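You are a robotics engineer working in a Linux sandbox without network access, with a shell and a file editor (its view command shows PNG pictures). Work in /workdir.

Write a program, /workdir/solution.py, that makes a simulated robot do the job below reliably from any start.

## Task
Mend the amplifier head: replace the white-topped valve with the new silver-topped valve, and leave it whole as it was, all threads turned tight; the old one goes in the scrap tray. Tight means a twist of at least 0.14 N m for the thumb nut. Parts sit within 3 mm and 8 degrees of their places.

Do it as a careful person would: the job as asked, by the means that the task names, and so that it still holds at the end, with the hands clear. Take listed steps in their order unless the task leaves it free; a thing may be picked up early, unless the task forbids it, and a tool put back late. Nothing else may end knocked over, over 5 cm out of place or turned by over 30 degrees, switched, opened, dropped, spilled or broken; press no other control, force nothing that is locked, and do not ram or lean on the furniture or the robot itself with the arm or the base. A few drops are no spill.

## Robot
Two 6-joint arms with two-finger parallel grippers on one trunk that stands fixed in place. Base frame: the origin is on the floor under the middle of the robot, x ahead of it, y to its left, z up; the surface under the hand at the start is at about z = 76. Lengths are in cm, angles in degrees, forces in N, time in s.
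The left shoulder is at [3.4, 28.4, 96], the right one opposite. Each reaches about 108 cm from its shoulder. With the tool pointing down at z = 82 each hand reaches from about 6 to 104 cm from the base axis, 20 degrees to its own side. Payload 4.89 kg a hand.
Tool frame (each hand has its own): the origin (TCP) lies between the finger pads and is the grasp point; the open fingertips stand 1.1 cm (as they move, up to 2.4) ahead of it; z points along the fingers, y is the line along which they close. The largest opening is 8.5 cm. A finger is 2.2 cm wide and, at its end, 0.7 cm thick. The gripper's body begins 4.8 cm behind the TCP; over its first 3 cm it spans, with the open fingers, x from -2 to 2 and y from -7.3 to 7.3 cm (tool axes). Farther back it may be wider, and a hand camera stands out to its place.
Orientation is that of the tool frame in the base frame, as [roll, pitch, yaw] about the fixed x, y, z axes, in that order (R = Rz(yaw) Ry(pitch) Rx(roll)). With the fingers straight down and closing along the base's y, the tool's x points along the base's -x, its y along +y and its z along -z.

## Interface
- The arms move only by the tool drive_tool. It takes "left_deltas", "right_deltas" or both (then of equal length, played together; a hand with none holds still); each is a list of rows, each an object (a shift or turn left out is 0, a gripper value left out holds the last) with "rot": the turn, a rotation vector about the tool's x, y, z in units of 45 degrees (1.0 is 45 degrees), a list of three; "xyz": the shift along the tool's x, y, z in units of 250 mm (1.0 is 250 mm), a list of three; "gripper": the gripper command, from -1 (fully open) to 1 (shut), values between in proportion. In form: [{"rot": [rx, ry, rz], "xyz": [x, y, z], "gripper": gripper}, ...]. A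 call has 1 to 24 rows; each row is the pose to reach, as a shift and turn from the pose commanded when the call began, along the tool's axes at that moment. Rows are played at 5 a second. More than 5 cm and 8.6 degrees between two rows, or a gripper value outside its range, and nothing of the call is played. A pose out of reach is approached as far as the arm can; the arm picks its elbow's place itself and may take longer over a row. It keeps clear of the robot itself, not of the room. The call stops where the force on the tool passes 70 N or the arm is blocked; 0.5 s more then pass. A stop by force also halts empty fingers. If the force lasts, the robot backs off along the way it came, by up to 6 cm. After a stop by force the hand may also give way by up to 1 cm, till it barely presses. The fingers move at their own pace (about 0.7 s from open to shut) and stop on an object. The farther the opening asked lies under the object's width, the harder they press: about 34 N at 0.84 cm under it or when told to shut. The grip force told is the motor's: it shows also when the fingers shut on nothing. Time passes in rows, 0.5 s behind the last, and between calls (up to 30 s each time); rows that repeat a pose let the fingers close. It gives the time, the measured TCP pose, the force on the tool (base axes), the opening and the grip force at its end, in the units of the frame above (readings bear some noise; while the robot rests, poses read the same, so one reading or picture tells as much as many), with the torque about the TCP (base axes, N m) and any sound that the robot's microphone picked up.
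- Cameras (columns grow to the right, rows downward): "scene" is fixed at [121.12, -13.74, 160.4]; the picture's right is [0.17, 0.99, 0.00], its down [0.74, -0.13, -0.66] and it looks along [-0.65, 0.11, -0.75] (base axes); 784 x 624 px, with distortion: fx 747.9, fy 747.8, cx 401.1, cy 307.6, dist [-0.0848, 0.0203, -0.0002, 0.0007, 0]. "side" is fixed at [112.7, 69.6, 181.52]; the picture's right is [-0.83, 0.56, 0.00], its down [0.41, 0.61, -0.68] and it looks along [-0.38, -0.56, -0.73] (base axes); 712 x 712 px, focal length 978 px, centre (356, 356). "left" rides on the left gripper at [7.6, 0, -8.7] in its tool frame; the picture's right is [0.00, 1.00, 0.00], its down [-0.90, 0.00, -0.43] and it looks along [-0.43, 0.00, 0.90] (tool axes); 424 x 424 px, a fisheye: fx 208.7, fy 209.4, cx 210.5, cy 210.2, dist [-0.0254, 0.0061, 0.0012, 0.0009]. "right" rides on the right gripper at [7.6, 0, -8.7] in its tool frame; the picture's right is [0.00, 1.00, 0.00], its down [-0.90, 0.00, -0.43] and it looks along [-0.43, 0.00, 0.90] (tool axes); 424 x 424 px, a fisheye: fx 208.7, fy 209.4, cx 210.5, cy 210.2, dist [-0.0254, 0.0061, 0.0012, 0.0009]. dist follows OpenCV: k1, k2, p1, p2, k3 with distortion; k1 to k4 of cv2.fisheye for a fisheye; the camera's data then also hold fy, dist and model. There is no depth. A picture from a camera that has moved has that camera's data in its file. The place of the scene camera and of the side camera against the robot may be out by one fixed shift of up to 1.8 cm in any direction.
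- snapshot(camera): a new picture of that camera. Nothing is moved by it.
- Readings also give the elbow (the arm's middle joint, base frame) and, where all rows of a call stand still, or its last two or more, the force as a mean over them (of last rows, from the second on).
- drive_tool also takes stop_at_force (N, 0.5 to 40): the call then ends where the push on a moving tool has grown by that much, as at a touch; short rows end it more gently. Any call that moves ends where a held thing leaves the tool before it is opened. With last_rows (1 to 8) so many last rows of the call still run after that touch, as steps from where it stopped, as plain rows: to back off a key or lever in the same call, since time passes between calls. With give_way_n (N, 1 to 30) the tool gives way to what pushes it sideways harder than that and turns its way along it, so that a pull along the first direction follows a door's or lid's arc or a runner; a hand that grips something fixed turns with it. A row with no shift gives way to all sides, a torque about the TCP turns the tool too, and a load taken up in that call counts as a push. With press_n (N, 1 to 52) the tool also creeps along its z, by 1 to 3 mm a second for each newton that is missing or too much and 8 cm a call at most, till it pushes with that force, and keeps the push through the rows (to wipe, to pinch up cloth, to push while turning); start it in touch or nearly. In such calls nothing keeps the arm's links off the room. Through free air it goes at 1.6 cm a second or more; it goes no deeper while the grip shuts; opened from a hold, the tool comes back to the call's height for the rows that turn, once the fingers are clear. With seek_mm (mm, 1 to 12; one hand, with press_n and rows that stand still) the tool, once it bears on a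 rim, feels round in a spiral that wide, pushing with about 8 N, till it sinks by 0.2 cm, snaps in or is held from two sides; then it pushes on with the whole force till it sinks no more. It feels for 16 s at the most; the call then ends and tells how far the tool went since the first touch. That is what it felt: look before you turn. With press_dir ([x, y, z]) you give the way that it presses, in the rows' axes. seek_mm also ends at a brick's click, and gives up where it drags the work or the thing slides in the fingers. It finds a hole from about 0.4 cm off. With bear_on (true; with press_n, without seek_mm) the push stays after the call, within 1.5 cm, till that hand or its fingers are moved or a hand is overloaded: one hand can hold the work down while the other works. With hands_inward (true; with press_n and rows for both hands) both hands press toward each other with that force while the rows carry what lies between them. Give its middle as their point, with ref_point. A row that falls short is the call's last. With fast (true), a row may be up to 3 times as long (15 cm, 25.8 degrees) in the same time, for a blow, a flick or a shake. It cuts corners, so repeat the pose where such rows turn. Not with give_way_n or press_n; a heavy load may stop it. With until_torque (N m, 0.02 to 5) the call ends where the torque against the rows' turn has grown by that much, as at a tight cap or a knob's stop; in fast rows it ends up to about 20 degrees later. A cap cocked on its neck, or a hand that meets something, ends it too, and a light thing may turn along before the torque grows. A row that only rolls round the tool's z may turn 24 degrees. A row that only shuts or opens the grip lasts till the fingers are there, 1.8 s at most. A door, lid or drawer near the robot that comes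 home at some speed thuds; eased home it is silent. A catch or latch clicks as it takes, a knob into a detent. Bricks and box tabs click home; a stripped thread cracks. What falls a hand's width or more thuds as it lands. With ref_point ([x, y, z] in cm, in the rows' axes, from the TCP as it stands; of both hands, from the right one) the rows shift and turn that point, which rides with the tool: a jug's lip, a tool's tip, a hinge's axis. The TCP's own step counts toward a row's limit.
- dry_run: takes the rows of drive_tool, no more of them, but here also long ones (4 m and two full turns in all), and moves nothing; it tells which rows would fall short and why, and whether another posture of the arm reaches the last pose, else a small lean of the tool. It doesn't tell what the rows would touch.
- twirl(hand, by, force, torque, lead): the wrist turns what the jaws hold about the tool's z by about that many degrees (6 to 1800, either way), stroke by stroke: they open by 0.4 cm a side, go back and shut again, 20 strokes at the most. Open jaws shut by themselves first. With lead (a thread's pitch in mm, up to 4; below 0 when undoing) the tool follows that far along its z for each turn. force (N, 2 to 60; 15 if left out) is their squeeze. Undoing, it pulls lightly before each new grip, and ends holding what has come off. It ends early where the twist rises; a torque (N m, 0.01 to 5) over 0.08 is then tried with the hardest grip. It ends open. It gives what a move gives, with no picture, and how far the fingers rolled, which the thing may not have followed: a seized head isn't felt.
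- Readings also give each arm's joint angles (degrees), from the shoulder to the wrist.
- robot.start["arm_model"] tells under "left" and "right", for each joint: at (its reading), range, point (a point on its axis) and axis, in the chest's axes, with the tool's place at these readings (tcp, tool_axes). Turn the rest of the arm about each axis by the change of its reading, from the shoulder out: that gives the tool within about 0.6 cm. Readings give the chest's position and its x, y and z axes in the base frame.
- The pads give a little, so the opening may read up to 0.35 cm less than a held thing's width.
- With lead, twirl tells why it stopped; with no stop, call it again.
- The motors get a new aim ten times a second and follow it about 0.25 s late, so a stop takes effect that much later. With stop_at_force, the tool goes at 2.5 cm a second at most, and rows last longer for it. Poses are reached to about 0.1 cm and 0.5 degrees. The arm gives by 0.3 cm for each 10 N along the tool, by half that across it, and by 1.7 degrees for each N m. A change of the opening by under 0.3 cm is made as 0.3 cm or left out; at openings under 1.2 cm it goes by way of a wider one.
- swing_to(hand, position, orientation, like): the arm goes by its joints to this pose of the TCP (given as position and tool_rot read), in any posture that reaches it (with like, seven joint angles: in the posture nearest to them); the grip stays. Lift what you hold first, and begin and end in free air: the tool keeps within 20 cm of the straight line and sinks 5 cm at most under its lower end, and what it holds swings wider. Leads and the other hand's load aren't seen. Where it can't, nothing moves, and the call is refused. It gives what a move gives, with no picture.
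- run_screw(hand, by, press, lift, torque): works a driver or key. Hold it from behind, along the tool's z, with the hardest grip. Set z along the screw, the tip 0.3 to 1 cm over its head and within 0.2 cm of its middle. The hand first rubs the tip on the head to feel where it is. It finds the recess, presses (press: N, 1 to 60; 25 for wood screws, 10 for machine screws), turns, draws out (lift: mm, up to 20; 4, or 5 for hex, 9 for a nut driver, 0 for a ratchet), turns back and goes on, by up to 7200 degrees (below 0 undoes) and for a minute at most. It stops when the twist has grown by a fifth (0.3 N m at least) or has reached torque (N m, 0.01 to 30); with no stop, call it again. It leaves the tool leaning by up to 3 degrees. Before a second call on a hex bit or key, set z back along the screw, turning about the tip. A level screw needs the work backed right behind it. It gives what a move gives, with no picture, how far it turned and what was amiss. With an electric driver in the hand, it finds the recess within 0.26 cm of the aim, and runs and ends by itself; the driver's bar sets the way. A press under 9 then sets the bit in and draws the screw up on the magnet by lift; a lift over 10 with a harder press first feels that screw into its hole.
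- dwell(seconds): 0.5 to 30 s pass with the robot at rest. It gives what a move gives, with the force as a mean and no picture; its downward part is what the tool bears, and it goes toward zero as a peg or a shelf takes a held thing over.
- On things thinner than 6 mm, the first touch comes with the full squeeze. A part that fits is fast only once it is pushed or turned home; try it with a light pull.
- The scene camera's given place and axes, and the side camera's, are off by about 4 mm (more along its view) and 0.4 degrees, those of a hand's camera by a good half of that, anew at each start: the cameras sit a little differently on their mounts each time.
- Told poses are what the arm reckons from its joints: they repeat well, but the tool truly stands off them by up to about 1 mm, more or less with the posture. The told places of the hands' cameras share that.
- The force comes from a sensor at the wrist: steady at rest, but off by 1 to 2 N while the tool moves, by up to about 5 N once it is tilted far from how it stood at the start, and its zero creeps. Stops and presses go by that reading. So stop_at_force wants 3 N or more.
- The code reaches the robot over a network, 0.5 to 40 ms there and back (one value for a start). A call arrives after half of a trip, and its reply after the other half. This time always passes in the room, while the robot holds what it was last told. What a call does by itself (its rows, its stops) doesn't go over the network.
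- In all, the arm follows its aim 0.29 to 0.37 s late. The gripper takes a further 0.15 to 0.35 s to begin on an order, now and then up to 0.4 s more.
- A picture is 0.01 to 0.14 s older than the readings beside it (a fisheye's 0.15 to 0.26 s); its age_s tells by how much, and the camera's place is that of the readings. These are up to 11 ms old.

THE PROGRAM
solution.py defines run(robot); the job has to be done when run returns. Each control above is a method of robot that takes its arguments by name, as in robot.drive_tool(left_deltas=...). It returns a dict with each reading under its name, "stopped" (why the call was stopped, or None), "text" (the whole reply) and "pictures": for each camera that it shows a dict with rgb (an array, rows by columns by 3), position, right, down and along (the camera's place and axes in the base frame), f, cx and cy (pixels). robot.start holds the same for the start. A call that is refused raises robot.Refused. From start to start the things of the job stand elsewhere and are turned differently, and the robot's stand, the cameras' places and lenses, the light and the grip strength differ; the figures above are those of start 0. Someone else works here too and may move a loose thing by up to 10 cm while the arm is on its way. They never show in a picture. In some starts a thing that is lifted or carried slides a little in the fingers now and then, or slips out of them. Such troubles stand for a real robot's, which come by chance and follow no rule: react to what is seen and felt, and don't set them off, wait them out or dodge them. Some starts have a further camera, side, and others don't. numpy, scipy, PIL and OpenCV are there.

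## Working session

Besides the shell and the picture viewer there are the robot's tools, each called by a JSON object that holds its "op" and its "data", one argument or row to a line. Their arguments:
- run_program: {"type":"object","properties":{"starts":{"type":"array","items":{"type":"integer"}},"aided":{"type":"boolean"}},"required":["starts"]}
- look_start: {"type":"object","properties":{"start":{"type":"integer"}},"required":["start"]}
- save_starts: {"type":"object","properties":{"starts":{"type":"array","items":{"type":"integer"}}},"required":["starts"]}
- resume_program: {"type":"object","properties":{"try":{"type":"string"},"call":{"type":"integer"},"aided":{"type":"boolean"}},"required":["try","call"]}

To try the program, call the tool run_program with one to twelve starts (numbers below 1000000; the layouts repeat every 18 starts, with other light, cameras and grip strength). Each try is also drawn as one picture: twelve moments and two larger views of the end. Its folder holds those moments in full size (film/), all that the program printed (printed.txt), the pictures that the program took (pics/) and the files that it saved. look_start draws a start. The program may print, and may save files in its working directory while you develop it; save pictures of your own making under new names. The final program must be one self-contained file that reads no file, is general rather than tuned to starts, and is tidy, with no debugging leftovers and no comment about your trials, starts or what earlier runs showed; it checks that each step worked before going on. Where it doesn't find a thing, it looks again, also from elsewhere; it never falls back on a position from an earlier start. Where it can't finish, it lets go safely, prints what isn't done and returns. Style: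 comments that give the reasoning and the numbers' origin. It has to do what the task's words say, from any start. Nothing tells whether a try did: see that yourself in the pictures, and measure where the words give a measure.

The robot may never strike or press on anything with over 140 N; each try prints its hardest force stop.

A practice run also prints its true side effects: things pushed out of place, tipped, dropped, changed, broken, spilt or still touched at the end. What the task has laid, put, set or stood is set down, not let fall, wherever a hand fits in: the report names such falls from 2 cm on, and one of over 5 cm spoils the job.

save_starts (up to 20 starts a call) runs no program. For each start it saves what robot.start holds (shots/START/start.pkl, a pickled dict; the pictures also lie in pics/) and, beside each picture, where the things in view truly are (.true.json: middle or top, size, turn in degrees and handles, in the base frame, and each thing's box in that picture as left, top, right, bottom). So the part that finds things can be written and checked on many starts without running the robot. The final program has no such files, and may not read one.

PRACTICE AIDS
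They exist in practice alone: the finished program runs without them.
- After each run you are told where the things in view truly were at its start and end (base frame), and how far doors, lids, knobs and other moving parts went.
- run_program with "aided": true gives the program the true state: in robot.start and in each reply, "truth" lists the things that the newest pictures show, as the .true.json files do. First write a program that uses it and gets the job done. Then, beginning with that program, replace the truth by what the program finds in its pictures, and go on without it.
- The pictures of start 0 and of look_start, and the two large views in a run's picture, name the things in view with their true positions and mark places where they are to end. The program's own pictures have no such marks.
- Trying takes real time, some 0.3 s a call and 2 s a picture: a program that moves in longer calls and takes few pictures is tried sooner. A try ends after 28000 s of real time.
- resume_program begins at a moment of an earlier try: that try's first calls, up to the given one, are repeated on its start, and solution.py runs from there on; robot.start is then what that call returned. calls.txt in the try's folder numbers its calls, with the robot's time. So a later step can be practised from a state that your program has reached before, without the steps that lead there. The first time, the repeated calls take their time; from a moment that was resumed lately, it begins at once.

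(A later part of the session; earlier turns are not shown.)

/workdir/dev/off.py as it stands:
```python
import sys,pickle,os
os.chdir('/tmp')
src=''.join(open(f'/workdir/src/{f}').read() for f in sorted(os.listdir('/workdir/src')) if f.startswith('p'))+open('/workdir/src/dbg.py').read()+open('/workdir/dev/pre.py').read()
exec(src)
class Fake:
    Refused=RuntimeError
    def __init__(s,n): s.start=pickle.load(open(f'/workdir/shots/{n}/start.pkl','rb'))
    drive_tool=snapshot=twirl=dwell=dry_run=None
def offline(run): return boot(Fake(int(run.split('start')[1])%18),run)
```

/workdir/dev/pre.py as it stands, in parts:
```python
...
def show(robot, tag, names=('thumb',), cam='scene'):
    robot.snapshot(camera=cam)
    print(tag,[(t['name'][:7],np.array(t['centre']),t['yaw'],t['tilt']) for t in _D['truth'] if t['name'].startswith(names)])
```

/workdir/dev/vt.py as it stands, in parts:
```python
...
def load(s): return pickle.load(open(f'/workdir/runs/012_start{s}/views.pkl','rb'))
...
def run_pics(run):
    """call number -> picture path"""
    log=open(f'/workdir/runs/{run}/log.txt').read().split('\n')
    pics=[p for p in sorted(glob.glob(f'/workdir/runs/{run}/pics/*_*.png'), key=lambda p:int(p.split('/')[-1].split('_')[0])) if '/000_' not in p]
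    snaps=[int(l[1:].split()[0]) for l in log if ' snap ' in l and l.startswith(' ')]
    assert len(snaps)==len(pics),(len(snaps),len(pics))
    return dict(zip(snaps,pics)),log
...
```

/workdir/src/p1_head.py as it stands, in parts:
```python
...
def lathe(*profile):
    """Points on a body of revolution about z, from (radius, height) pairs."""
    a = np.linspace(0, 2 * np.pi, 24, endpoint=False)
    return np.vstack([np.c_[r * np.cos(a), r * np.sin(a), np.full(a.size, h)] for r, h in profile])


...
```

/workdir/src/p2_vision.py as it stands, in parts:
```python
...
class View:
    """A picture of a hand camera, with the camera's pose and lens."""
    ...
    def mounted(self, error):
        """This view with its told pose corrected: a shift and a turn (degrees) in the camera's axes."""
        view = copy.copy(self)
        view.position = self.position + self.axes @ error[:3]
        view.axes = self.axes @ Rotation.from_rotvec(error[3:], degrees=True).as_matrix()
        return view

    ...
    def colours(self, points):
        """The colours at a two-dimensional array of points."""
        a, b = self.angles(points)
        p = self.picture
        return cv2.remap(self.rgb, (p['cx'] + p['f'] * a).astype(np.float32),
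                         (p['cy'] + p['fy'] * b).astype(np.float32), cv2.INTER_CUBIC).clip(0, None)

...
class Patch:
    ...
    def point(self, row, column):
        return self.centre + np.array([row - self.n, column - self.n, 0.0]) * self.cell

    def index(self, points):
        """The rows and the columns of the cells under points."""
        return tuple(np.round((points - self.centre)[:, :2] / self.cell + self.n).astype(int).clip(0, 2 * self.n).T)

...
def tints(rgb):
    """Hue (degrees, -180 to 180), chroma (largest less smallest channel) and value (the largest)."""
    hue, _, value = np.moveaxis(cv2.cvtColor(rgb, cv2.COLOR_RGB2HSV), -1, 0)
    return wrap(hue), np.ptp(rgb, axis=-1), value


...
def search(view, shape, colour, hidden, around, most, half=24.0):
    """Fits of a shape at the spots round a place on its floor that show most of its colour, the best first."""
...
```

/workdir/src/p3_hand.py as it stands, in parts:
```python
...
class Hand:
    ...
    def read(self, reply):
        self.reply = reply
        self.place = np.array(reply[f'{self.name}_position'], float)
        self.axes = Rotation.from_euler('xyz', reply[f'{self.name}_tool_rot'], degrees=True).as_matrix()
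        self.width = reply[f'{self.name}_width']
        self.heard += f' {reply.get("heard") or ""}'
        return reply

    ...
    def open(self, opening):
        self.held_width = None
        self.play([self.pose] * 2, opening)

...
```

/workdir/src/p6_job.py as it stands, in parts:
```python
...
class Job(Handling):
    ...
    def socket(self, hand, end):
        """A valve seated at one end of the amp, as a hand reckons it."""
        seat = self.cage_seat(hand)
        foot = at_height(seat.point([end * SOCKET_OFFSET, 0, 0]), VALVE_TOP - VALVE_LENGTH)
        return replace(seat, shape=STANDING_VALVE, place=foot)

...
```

```bash
cd /workdir; sed -i "s/for t in _D\['truth'\] if t\['name'\].startswith(names)\])/for t in _D['truth'] if 'centre' in t and t['name'].startswith(names)])/" dev/pre.py; for r in 035_start38 036_start39 037_start42; do echo == $r; grep '^[*!+]' runs/$r/log.txt | grep -v "whiteness\|truth\|held" | sed -n '5,30p' | cut -c1-260; done
```

```text
== 035_start38
!20 [452] r 2x [78.45 -7.86 87.27] 90 -24 err [-0.01  0.    0.03] o=0.0 w=2.85 gf=43.2 f=[2.1, -1.0, 0.2] m=0.03  heard=pop 
*25 [459] LOST right [78.46 -7.83 88.78] 2.85
*27 [462]   all ((valve ca [90.4  7.5 80. ] -60.00 0) (silver-t [78.5 -2.8 84.2] -90.00 0) (silver-t [73.7 17.5 77.5] -52.00 93) (thumb nu [79.8  5.2 86.7] -113.00 0) (thumb nu [ 79.8 -15.2  85.7] -157.00 0) (white-to [78.4 -7.2 84.3] -89.00 0))
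*27 [462] again old valve forced
*36 [474] find old valve ((LYING_VALVE [79.79 -4.26 81.  ] 272.15 0.48) (LYING_VALVE [87.19 10.8  84.  ] 34.09 0.57) (LYING_VALVE [73.49 17.35 76.  ] 24.19 0.66) (STANDING_VALVE [71.79 12.53 76.  ] 0.00 0.62) (STANDING_VALVE [75.18 14.23 76.  ] 0.00 0.62) (STA
*43 [491] confirm ((LYING_VALVE [73.68 17.6  76.  ] 26.38 0.00) (STANDING_VALVE [72.69 18.15 76.  ] 0.00 0.00))
*50 [508] confirm ((LYING_VALVE [92.68  6.47 84.  ] 298.57 0.00) (STANDING_VALVE [89.74 10.42 84.  ] 0.00 0.00))
*56 [517] confirm ((LYING_VALVE [73.75 17.59 76.  ] 26.50 0.00) (STANDING_VALVE [71.85 17.15 76.  ] 0.00 0.00))
*62 [528] confirm ((LYING_VALVE [73.7 17.6 76. ] 26.10 0.00) (STANDING_VALVE [72.89 17.44 76.  ] 0.00 0.00))
*70 [547] confirm ((LYING_VALVE [ 94.1  -24.59  76.  ] 457.41 0.00) (STANDING_VALVE [ 93.74 -24.77  76.  ] 0.00 0.00))
*78 [569] confirm ((LYING_VALVE [78.49 -4.83 81.  ] 268.86 0.00) (STANDING_VALVE [79.93 -4.39 81.  ] 0.00 0.00))
*82 [581] find old valve ((STANDING_VALVE [80.98 -7.26 81.  ] 0.00 0.59) (LYING_VALVE [92.85  4.04 84.  ] 116.87 0.48) (LYING_VALVE [ 79.94 -14.06  85.15] 189.16 0.47) (LYING_VALVE [ 99.81 -24.24  76.  ] 273.73 0.53) (LYING_VALVE [ 93.99 -24.51  76.  ] 277.72 
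*90 [602] confirm ((LYING_VALVE [73.71 17.62 76.  ] 25.65 0.00) (STANDING_VALVE [74.08 17.2  76.  ] 0.00 0.00))
*98 [622] confirm ((LYING_VALVE [ 99.94 -24.26  76.  ] 453.78 0.00) (STANDING_VALVE [ 98.99 -24.71  76.  ] 0.00 0.00))
*106 [643] confirm ((LYING_VALVE [ 94.1  -24.51  76.  ] 457.18 0.00) (STANDING_VALVE [ 98.79 -24.71  76.  ] 0.00 0.00))
*114 [666] confirm ((LYING_VALVE [78.52 -4.72 81.  ] 269.24 0.45) (STANDING_VALVE [79.68 -6.34 81.  ] 0.00 0.42))
*122 [688] confirm ((LYING_VALVE [92.84  6.09 84.  ] 295.31 0.00) (STANDING_VALVE [89.7   9.15 84.  ] 0.00 0.00))
*130 [710] confirm ((LYING_VALVE [ 81.66 -14.73  85.15] 7.59 0.00) (STANDING_VALVE [80.09 -8.03 85.15] 0.00 0.58))
*135 [719] take old valve [80.09 -8.03 85.15] 45.00 -> [80.38 -8.18 85.15] 45.00 0.35 right 45.00 -24
*135 [719] again old valve the old valve is not where it was
*138 [725] find old valve ((LYING_VALVE [78.49 -4.82 81.  ] 267.88 0.47) (STANDING_VALVE [76.51  8.2  81.  ] 0.00 0.61) (LYING_VALVE [87.95  7.06 84.  ] 296.46 0.47) (STANDING_VALVE [ 82.61 -13.35  85.15] 0.00 0.69) (LYING_VALVE [ 99.74 -24.25  76.  ] 275.04 0
*145 [742] confirm ((LYING_VALVE [ 81.8  -14.7   85.15] 8.40 0.00) (STANDING_VALVE [80.97 -7.7  85.15] 0.00 0.58))
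*149 [749] take old valve [80.97 -7.7  85.15] 0.00 -> [83.21 -5.46 85.15] 0.00 0.07 right -0.00 -24
*149 [749] again old valve the old valve is not where it was
*153 [756] find old valve ((STANDING_VALVE [77.13  8.29 81.  ] 0.00 0.60) (STANDING_VALVE [ 82.96 -13.26  85.15] 0.00 0.73) (LYING_VALVE [ 99.77 -24.27  76.  ] 274.58 0.52) (LYING_VALVE [ 93.97 -24.55  76.  ] 277.41 0.51) (STANDING_VALVE [ 93.08 -24.14  76.  ]
*160 [774] confirm ((LYING_VALVE [ 81.83 -15.25  85.15] -6.30 0.00) (STANDING_VALVE [81.11 -7.72 85.15] 0.00 0.61))
== 036_start39
!22 [492] r 4x [68.63 -7.79 88.77] 90 -24 err [-0.01  0.04 -0.04] o=None w=2.83 gf=35.9 f=[-0.7, -0.2, -0.5] m=-0.07  heard=pop 
*26 [498] LOST right [68.61 -7.76 90.88] 0.00
*28 [500]   all ((valve ca [83.   4.4 80. ] -90.00 0) (silver-t [68.5 -2.8 84.2] -90.00 0) (silver-t [69.5 27.1 77.6] 137.00 92) (thumb nu [69.8  5.1 86.7] -37.00 0) (thumb nu [ 69.8 -15.2  85.7] -23.00 0) (white-to [68.6 -7.2 84.3] -90.00 1))
*28 [500] again old valve forced
*35 [510] find old valve ((LYING_VALVE [68.3  -4.25 81.  ] 248.75 0.57) (STANDING_VALVE [68.95 -7.01 81.  ] 0.00 0.77) (STANDING_VALVE [ 72.47 -12.84  85.15] 0.00 0.69) (LYING_VALVE [ 90.09 -24.35  76.  ] 273.20 0.56) (LYING_VALVE [ 84.26 -24.59  76.  ] 277.39
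*42 [527] confirm ((LYING_VALVE [68.14 -5.57 81.  ] 255.40 0.44) (STANDING_VALVE [68.9  -6.94 81.  ] 0.00 0.79))
*47 [537] take old valve [68.9  -6.94 81.  ] 90.00 -> [68.73 -7.9  81.  ] 90.00 0.41 right 90.00 -24
*47 [537] again old valve the old valve is not where it was
*51 [543] find old valve ((LYING_VALVE [68.19 -4.33 81.  ] 246.94 0.54) (STANDING_VALVE [68.92 -6.97 81.  ] 0.00 0.76) (LYING_VALVE [83.71  5.47 84.  ] 273.68 0.46) (LYING_VALVE [83.74  1.29 84.  ] 273.18 0.46) (STANDING_VALVE [ 72.62 -12.77  85.15] 0.00 0.69)
*58 [559] confirm ((LYING_VALVE [68.16 -5.61 81.  ] 256.06 0.45) (STANDING_VALVE [68.88 -7.   81.  ] 0.00 0.82))
*63 [570] take old valve [68.88 -7.   81.  ] 90.00 -> [68.67 -8.71 81.  ] 90.00 0.40 right 90.00 -24
*63 [570] again old valve the old valve is not where it was
*67 [575] find old valve ((LYING_VALVE [68.22 -4.25 81.  ] 248.43 0.56) (STANDING_VALVE [68.94 -6.94 81.  ] 0.00 0.74) (LYING_VALVE [83.69  5.49 84.  ] 273.44 0.45) (STANDING_VALVE [ 72.57 -12.76  85.15] 0.00 0.70) (LYING_VALVE [ 90.08 -24.3   76.  ] 272.69 0.
*74 [592] confirm ((LYING_VALVE [68.75 -5.07 81.  ] 263.95 0.46) (STANDING_VALVE [68.86 -6.99 81.  ] 0.00 0.82))
*74 [592] nudge old valve [64.26 -6.99 86.95] [73.06 -6.99 86.95]
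*83 [613] find old valve ((LYING_VALVE [68.31 -4.18 81.  ] 248.57 0.56) (STANDING_VALVE [69.   -6.89 81.  ] 0.00 0.74) (LYING_VALVE [83.71  5.5  84.  ] 273.94 0.45) (STANDING_VALVE [ 72.64 -12.77  85.15] 0.00 0.69) (LYING_VALVE [ 90.08 -24.31  76.  ] 273.10 0.
*90 [629] confirm ((LYING_VALVE [68.77 -5.05 81.  ] 263.98 0.44) (STANDING_VALVE [68.88 -6.89 81.  ] 0.00 0.80))
*95 [640] take old valve [68.88 -6.89 81.  ] 90.00 -> [68.78 -7.85 81.  ] 90.00 0.40 right 90.00 -24
*95 [640] again old valve the old valve is not where it was
*99 [645] find old valve ((LYING_VALVE [67.28 -3.94 81.  ] 267.25 0.55) (STANDING_VALVE [68.97 -6.91 81.  ] 0.00 0.71) (LYING_VALVE [83.72  1.31 84.  ] 273.32 0.45) (STANDING_VALVE [ 72.62 -12.75  85.15] 0.00 0.68) (LYING_VALVE [ 90.08 -24.28  76.  ] 272.24 0.
*106 [662] confirm ((LYING_VALVE [68.08 -5.62 81.  ] 256.38 0.45) (STANDING_VALVE [68.9  -6.97 81.  ] 0.00 0.83))
*111 [673] take old valve [68.9  -6.97 81.  ] 90.00 -> [68.76 -7.93 81.  ] 90.00 0.41 right 90.00 -24
*111 [673] again old valve the old valve is not where it was
*115 [678] find old valve ((LYING_VALVE [68.25 -4.3  81.  ] 248.76 0.58) (STANDING_VALVE [68.98 -6.97 81.  ] 0.00 0.78) (LYING_VALVE [83.7   5.62 84.  ] 87.65 0.45) (LYING_VALVE [83.72  1.29 84.  ] 273.42 0.45) (STANDING_VALVE [ 72.62 -12.79  85.15] 0.00 0.68)
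*122 [695] confirm ((LYING_VALVE [68.07 -5.58 81.  ] 256.72 0.45) (STANDING_VALVE [68.92 -6.92 81.  ] 0.00 0.82))
*122 [695] nudge old valve [64.32 -6.92 86.95] [73.12 -6.92 86.95]
== 037_start42
!20 [481] r 2x [63.66 -2.94 87.27] 90 -24 err [-0.01 -0.01  0.02] o=0.0 w=2.84 gf=33.9 f=[-0.8, -0.2, -0.3] m=0.06  heard=pop 
*27 [489] LOST right [67.88 -2.95 90.75] 2.36
*29 [492]   all ((valve ca [78.6  9.  80. ] -90.00 0) (silver-t [63.5  2.2 84.2] -90.00 0) (silver-t [70.  29.  77.6] -145.00 92) (thumb nu [64.8 10.1 86.7] -36.00 0) (thumb nu [ 64.8 -10.2  85.7] -58.00 0) (white-to [67.8 -2.3 85. ] -90.00 0))
*29 [492] again old valve forced
*37 [502] find old valve ((LYING_VALVE [79.47  4.95 84.  ] 85.17 0.46) (LYING_VALVE [64.91 -9.21 85.15] 190.50 0.45) (LYING_VALVE [ 85.21 -19.37  76.  ] 274.55 0.50) (LYING_VALVE [ 79.41 -19.68  76.  ] 277.92 0.47) (STANDING_VALVE [ 78.82 -19.02  76.  ] 0.00 0
*44 [518] confirm ((LYING_VALVE [ 79.35 -19.69  76.  ] 457.63 0.00) (STANDING_VALVE [ 84.44 -19.75  76.  ] 0.00 0.00))
*52 [539] confirm ((LYING_VALVE [ 79.33 -19.63  76.  ] 459.30 0.00) (STANDING_VALVE [ 80.85 -20.01  76.  ] 0.00 0.00))
*59 [555] confirm ((LYING_VALVE [69.87 28.5  76.  ] 261.82 0.00) (STANDING_VALVE [70.75 26.45 76.  ] 0.00 0.00))
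*67 [575] confirm ((LYING_VALVE [77.83 10.29 84.  ] 91.63 0.00) (STANDING_VALVE [79.38  5.85 84.  ] 0.00 0.00))
*75 [597] confirm ((LYING_VALVE [66.9  -9.7  85.15] 12.41 0.00) (STANDING_VALVE [65.67 -7.82 85.15] 0.00 0.00))
*79 [609] find old valve ((LYING_VALVE [64.66  0.1  81.  ] 287.41 0.48) (STANDING_VALVE [68.24 -2.36 81.  ] 0.00 0.59) (LYING_VALVE [79.82  5.5  84.  ] 86.49 0.45) (LYING_VALVE [65.97  8.75 86.15] 176.39 0.53) (LYING_VALVE [ 85.21 -19.38  76.  ] 274.72 0.48) (
*86 [625] confirm ((LYING_VALVE [ 85.26 -19.41  76.  ] 454.22 0.00) (STANDING_VALVE [ 81.64 -20.39  76.  ] 0.00 0.00))
*94 [647] confirm ((LYING_VALVE [66.78 10.38 86.15] 6.30 0.00) (STANDING_VALVE [67.39  7.94 86.15] 0.00 0.00))
*102 [668] confirm ((LYING_VALVE [ 85.22 -19.39  76.  ] 454.45 0.00) (STANDING_VALVE [ 84.71 -19.64  76.  ] 0.00 0.00))
*110 [689] confirm ((LYING_VALVE [64.69 -3.02 81.  ] 350.41 0.21) (STANDING_VALVE [68.13 -2.23 81.  ] 0.00 0.53))
*118 [710] confirm ((LYING_VALVE [67.76 -2.   81.  ] 263.14 0.31) (STANDING_VALVE [67.87 -2.03 81.  ] 0.00 0.78))
*123 [722] take old valve [67.87 -2.03 81.  ] 135.00 -> [69.87 -3.86 81.  ] 135.00 0.38 right 135.00 -24
*123 [722] again old valve the old valve is not where it was
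*127 [726] find old valve ((LYING_VALVE [79.49  4.96 84.  ] 85.49 0.45) (LYING_VALVE [64.92 -9.19 85.15] 190.11 0.45) (LYING_VALVE [ 85.2  -19.43  76.  ] 274.99 0.51) (LYING_VALVE [ 79.42 -19.67  76.  ] 277.48 0.47) (STANDING_VALVE [ 78.83 -18.97  76.  ] 0.00 
*134 [743] confirm ((LYING_VALVE [ 79.36 -19.68  76.  ] 457.51 0.00) (STANDING_VALVE [ 84.43 -19.78  76.  ] 0.00 0.00))
*142 [764] confirm ((LYING_VALVE [ 85.24 -19.4   76.  ] 453.90 0.00) (STANDING_VALVE [ 81.49 -20.46  76.  ] 0.00 0.00))
*149 [780] confirm ((LYING_VALVE [69.82 28.48 76.  ] 260.90 0.00) (STANDING_VALVE [70.76 26.42 76.  ] 0.00 0.00))
*157 [800] confirm ((LYING_VALVE [66.9  -9.72 85.15] 12.71 0.00) (STANDING_VALVE [65.6  -8.16 85.15] 0.00 0.00))
*165 [822] confirm ((LYING_VALVE [77.89 10.97 84.  ] 446.30 0.00) (STANDING_VALVE [79.44  5.76 84.  ] 0.00 0.00))
*170 [834] find old valve ((LYING_VALVE [64.67  0.08 81.  ] 288.38 0.49) (STANDING_VALVE [68.24 -2.36 81.  ] 0.00 0.59) (LYING_VALVE [66.76  9.59 86.15] 144.22 0.55) (LYING_VALVE [ 85.26 -19.38  76.  ] 274.58 0.49) (LYING_VALVE [ 79.44 -19.65  76.  ] 277.80 0.
*179 [860] confirm ((LYING_VALVE [66.89  9.88 86.15] 353.04 0.00) (STANDING_VALVE [67.72  8.29 86.15] 0.00 0.00))
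```

```bash
cd /workdir; ls runs/035_start38/pics | head -30 | tr '\n' ' '; echo; ls runs/037_start42/pics | head -30 | tr '\n' ' '; cat dev/mont.py; grep -n "snap " runs/035_start38/log.txt | head -12 | tr '\n' ' '
```

```text
239_right.json 239_right.png 242_right.json 242_right.png 246_right.json 246_right.png 249_right.json 249_right.png 256_right.json 256_right.png 263_scene.json 263_scene.png 272_right.json 272_right.png 277_left.json 277_left.png 280_left.json 280_left.png 283_left.json 283_left.png 287_left.json 287_left.png 291_left.json 291_left.png 294_left.json 294_left.png 297_left.json 297_left.png 300_left.json 300_left.png 
238_left.json 238_left.png 242_right.json 242_right.png 245_right.json 245_right.png 249_right.json 249_right.png 256_right.json 256_right.png 264_scene.json 264_scene.png 272_right.json 272_right.png 275_right.json 275_right.png 280_right.json 280_right.png 284_right.json 284_right.png 288_right.json 288_right.png 293_left.json 293_left.png 296_left.json 296_left.png 300_left.json 300_left.png 304_left.json 304_left.png import sys,cv2,numpy as np
# mont.py out cols scale files...
out=sys.argv[1]; cols=int(sys.argv[2]); sc=float(sys.argv[3]); fs=sys.argv[4:]
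ims=[]
for f in fs:
    im=cv2.imread(f); im=cv2.resize(im,None,fx=sc,fy=sc,interpolation=cv2.INTER_AREA if sc<1 else cv2.INTER_CUBIC)
    cv2.putText(im,f[-32:],(3,12),cv2.FONT_HERSHEY_SIMPLEX,0.4,(0,255,0),1); ims.append(im)
h=max(i.shape[0] for i in ims); w=max(i.shape[1] for i in ims)
rows=(len(ims)+cols-1)//cols
M=np.zeros((rows*h,cols*w,3),np.uint8)
for k,i in enumerate(ims):
    M[k//cols*h:k//cols*h+i.shape[0],k%cols*w:k%cols*w+i.shape[1]]=i
cv2.imwrite(out,M)
6: 5 [426] snap right 10: 8 [431] snap right 14: 11 [436] snap right 17: 14 [440] snap right 25: 21 [452] snap right 32: 27 [462] snap scene 43: 36 [474] snap right 48: 40 [486] snap left 51: 43 [491] snap left 57: 46 [498] snap left 61: 50 [508] snap left 67: 53 [512] snap left 
```

```bash
cd /workdir; python3 dev/mont.py /tmp/m.png 3 1 runs/035_start38/pics/272_right.png runs/037_start42/pics/272_right.png runs/037_start42/pics/275_right.png; grep -h "^\*36 \|^\*37 " runs/035_start38/log.txt runs/037_start42/log.txt | cut -c1-700
```

```text
*36 [474] find old valve ((LYING_VALVE [79.79 -4.26 81.  ] 272.15 0.48) (LYING_VALVE [87.19 10.8  84.  ] 34.09 0.57) (LYING_VALVE [73.49 17.35 76.  ] 24.19 0.66) (STANDING_VALVE [71.79 12.53 76.  ] 0.00 0.62) (STANDING_VALVE [75.18 14.23 76.  ] 0.00 0.62) (STANDING_VALVE [ 90.1 -22.3  76. ] 0.00 0.60))
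*37 [502] find old valve ((LYING_VALVE [79.47  4.95 84.  ] 85.17 0.46) (LYING_VALVE [64.91 -9.21 85.15] 190.50 0.45) (LYING_VALVE [ 85.21 -19.37  76.  ] 274.55 0.50) (LYING_VALVE [ 79.41 -19.68  76.  ] 277.92 0.47) (STANDING_VALVE [ 78.82 -19.02  76.  ] 0.00 0.66) (STANDING_VALVE [ 83.51 -18.78  76.  ] 0.00 0.65) (STANDING_VALVE [70.56 21.86 76.  ] 0.00 0.56))
```

View /tmp/m.png

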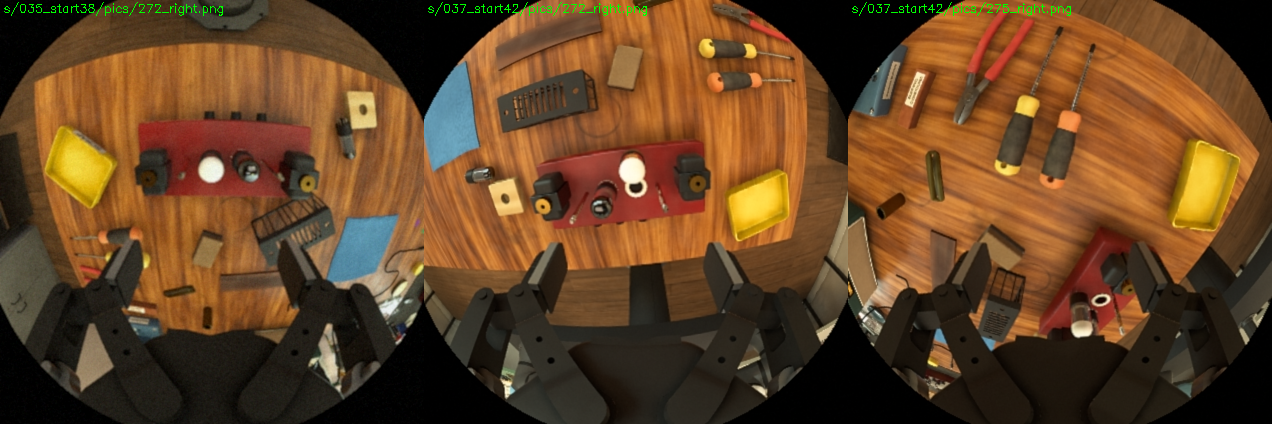

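```bash
cd /workdir; head -30 dev/vt.py; cat > /tmp/w.py <<'E'
exec(open('/workdir/dev/off.py').read())
import glob,re,json
from PIL import Image
def pic(f):
    d=json.load(open(f[:-4]+'.json')); d['rgb']=np.array(Image.open(f).convert('RGB')); return d
for r in sorted(glob.glob('/workdir/runs/034_*')+glob.glob('/workdir/runs/030_*')):
    log=open(r+'/log.txt').read()
    m=re.search(r'\*(\d+) \[\d+\] white -1',log)
    if not m: continue
    n=int(m.group(1)); fs=[f for k in (n,n-1,n+1) for f in glob.glob(f'{r}/pics/{k:03d}_*.png')]
    if not fs: print(r,n,'no pic'); continue
    job=offline(r.split('/')[-1]); f=fs[0]; h=job.left if 'left' in f else job.right
    d=pic(f)
    v=View(d).mounted(h.mount); s=job.socket(h,job.socket_end)
    out=[]
    for rad,z in ((0.3,7.9),(0.9,7.7),(1.2,7.3)):
        c=v.colours(s.point(lathe((rad,z)))[None]); hue,ch,val=tints(c)
        out.append(f'r{rad}: ch {np.percentile(ch,[10,90]).round()} min {np.percentile(c.min(-1),[10,90]).round()} sat {np.percentile(ch/val,[50,90])}')
    print(r[-7:],*out)
E
python3 /tmp/w.py 2>&1 | tail -26
```

```text
import sys,pickle,glob,json
exec(open('/workdir/src/p1_head.py').read()); exec(open('/workdir/src/p2_vision.py').read())
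np.set_printoptions(precision=2,suppress=True,linewidth=200)
def load(s): return pickle.load(open(f'/workdir/runs/012_start{s}/views.pkl','rb'))
def sheet(ims, cols, out):
    ims=[np.clip(i,0,255).astype(np.uint8) for i in ims]
    h=max(i.shape[0] for i in ims); w=max(i.shape[1] for i in ims); rows=(len(ims)+cols-1)//cols
    M=np.zeros((rows*(h+2),cols*(w+2),3),np.uint8)
    for k,i in enumerate(ims):
        if i.ndim==2: i=np.dstack([i]*3)
        M[k//cols*(h+2):k//cols*(h+2)+i.shape[0],k%cols*(w+2):k%cols*(w+2)+i.shape[1]]=i
    cv2.imwrite(out,M[...,::-1])
def truths(D):
    T={}
    for v in D:
        for t in v['truth']:
            n=t['name']
            if n=='silver-topped valve' and t['tilt']>45: n='new'
            T.setdefault(n,t)
    return T
def png(path):
    p=json.load(open(path.replace('.png','.json'))); p['rgb']=cv2.imread(path)[...,::-1].copy(); return p
import re
def run_pics(run):
    """call number -> picture path"""
    log=open(f'/workdir/runs/{run}/log.txt').read().split('\n')
    pics=[p for p in sorted(glob.glob(f'/workdir/runs/{run}/pics/*_*.png'), key=lambda p:int(p.split('/')[-1].split('_')[0])) if '/000_' not in p]
    snaps=[int(l[1:].split()[0]) for l in log if ' snap ' in l and l.startswith(' ')]
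    assert len(snaps)==len(pics),(len(snaps),len(pics))
    return dict(zip(snaps,pics)),log
/workdir/runs/030_start1 204 no pic
/workdir/runs/030_start11 201 no pic
/workdir/runs/030_start15 202 no pic
/workdir/runs/030_start19 201 no pic
/workdir/runs/030_start21 231 no pic
/workdir/runs/030_start24 201 no pic
/workdir/runs/030_start30 202 no pic
/workdir/runs/030_start32 202 no pic
/workdir/runs/030_start4 201 no pic
/workdir/runs/030_start5 201 no pic
/workdir/runs/030_start9 201 no pic
/workdir/runs/034_start36 202 no pic
/workdir/runs/034_start38 202 no pic
/workdir/runs/034_start39 203 no pic
/workdir/runs/034_start42 202 no pic
/workdir/runs/034_start43 202 no pic
/workdir/runs/034_start44 202 no pic
/workdir/runs/034_start46 202 no pic
/workdir/runs/034_start48 203 no pic
/workdir/runs/034_start49 202 no pic
/workdir/runs/034_start52 203 no pic
/workdir/runs/034_start53 202 no pic
/workdir/runs/034_start55 202 no pic
```

```bash
cd /workdir; python3 - <<'E'
s=open('/tmp/w.py').read()
s=s.replace("fs=[f for k in (n,n-1,n+1) for f in glob.glob(f'{r}/pics/{k:03d}_*.png')]","fs=[run_pics(r.split('/')[-1])[0][n]]")
v=open('dev/vt.py').read()
s=s.replace("def pic(f):",v[v.index('def run_pics'):]+"\ndef pic(f):")
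open('/tmp/w.py','w').write(s)
E
python3 /tmp/w.py 2>&1 | tail -26 | sed 's/\. /  /g; s/  */ /g'
```

```text
_start1 r0.3: ch [ 1 15.] min [183 198.] sat [0.04 0.08] r0.9: ch [ 1 40.] min [158 197.] sat [0.11 0.2 ] r1.2: ch [ 3 56.] min [135 196.] sat [0.17 0.29]
start11 r0.3: ch [0 1.] min [169 171.] sat [0 0.] r0.9: ch [ 0 11.] min [160 171.] sat [0.01 0.06] r1.2: ch [ 1 30.] min [141 170.] sat [0.05 0.18]
start15 r0.3: ch [0 1.] min [173 175.] sat [0 0.01] r0.9: ch [ 0 17.] min [157 174.] sat [0.03 0.1 ] r1.2: ch [ 2 31.] min [142 173.] sat [0.11 0.18]
start19 r0.3: ch [23 26.] min [188 194.] sat [0.11 0.12] r0.9: ch [25 33.] min [180 188.] sat [0.14 0.15] r1.2: ch [25 40.] min [160 190.] sat [0.17 0.2 ]
start21 r0.3: ch [21 31.] min [174 190.] sat [0.12 0.15] r0.9: ch [16 41.] min [150 194.] sat [0.15 0.21] r1.2: ch [12 44.] min [130 199.] sat [0.18 0.25]
start24 r0.3: ch [ 8 26.] min [164 183.] sat [0.08 0.14] r0.9: ch [ 3 40.] min [134 187.] sat [0.11 0.23] r1.2: ch [ 4 42.] min [117 187.] sat [0.15 0.27]
start30 r0.3: ch [0 1.] min [192 193.] sat [0 0.] r0.9: ch [ 0 21.] min [172 193.] sat [0 0.11] r1.2: ch [ 0 36.] min [146 193.] sat [0.03 0.19]
start32 r0.3: ch [1 4.] min [189 193.] sat [0.01 0.02] r0.9: ch [ 4 14.] min [179 190.] sat [0.06 0.07] r1.2: ch [ 4 39.] min [146 190.] sat [0.12 0.21]
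_start4 r0.3: ch [ 7 17.] min [199 215.] sat [0.06 0.08] r0.9: ch [ 6 33.] min [164 217.] sat [0.08 0.17] r1.2: ch [ 4 37.] min [141 219.] sat [0.11 0.21]
_start5 r0.3: ch [0 9.] min [179 187.] sat [0 0.05] r0.9: ch [ 0 30.] min [149 187.] sat [0.01 0.17] r1.2: ch [ 1 35.] min [126 187.] sat [0.05 0.22]
_start9 r0.3: ch [0 6.] min [176 182.] sat [0.01 0.03] r0.9: ch [ 0 22.] min [160 181.] sat [0.02 0.12] r1.2: ch [ 1 34.] min [143 181.] sat [0.1 0.19]
start36 r0.3: ch [19 33.] min [161 175.] sat [0.13 0.17] r0.9: ch [ 7 41.] min [150 187.] sat [0.11 0.22] r1.2: ch [ 4 43.] min [137 190.] sat [0.16 0.23]
start38 r0.3: ch [26 30.] min [175 184.] sat [0.13 0.15] r0.9: ch [23 33.] min [164 187.] sat [0.14 0.17] r1.2: ch [23 37.] min [151 186.] sat [0.15 0.2 ]
start39 r0.3: ch [12 18.] min [185 197.] sat [0.07 0.09] r0.9: ch [ 9 27.] min [170 205.] sat [0.09 0.14] r1.2: ch [ 6 32.] min [153 207.] sat [0.12 0.17]
start42 r0.3: ch [1 2.] min [200 202.] sat [0.01 0.01] r0.9: ch [ 1 10.] min [193 202.] sat [0.02 0.05] r1.2: ch [ 1 25.] min [166 203.] sat [0.08 0.13]
start43 r0.3: ch [0 2.] min [171 173.] sat [0 0.01] r0.9: ch [ 0 30.] min [143 173.] sat [0.01 0.17] r1.2: ch [ 1 41.] min [124 172.] sat [0.05 0.25]
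start44 r0.3: ch [10 19.] min [181 193.] sat [0.07 0.1 ] r0.9: ch [ 8 28.] min [172 194.] sat [0.09 0.14] r1.2: ch [11 34.] min [156 191.] sat [0.13 0.18]
start46 r0.3: ch [ 4 11.] min [165 171.] sat [0.03 0.06] r0.9: ch [ 4 35.] min [140 171.] sat [0.05 0.2 ] r1.2: ch [ 5 49.] min [116 171.] sat [0.11 0.3 ]
start48 r0.3: ch [21 24.] min [168 170.] sat [0.12 0.13] r0.9: ch [24 30.] min [162 168.] sat [0.14 0.16] r1.2: ch [25 46.] min [141 169.] sat [0.19 0.24]
start49 r0.3: ch [ 3 15.] min [191 202.] sat [0.04 0.07] r0.9: ch [ 1 33.] min [165 205.] sat [0.05 0.17] r1.2: ch [ 1 41.] min [140 205.] sat [0.09 0.22]
start52 r0.3: ch [12 23.] min [164 175.] sat [0.09 0.13] r0.9: ch [ 6 48.] min [139 182.] sat [0.14 0.26] r1.2: ch [ 7 56.] min [118 181.] sat [0.21 0.32]
start53 r0.3: ch [ 1 25.] min [182 206.] sat [0.06 0.12] r0.9: ch [ 0 35.] min [145 207.] sat [0.08 0.19] r1.2: ch [ 0 36.] min [125 208.] sat [0.13 0.21]
start55 r0.3: ch [0 1.] min [203 206.] sat [0 0.01] r0.9: ch [ 0 16.] min [187 206.] sat [0 0.08] r1.2: ch [ 0 27.] min [160 205.] sat [0.01 0.14]
```

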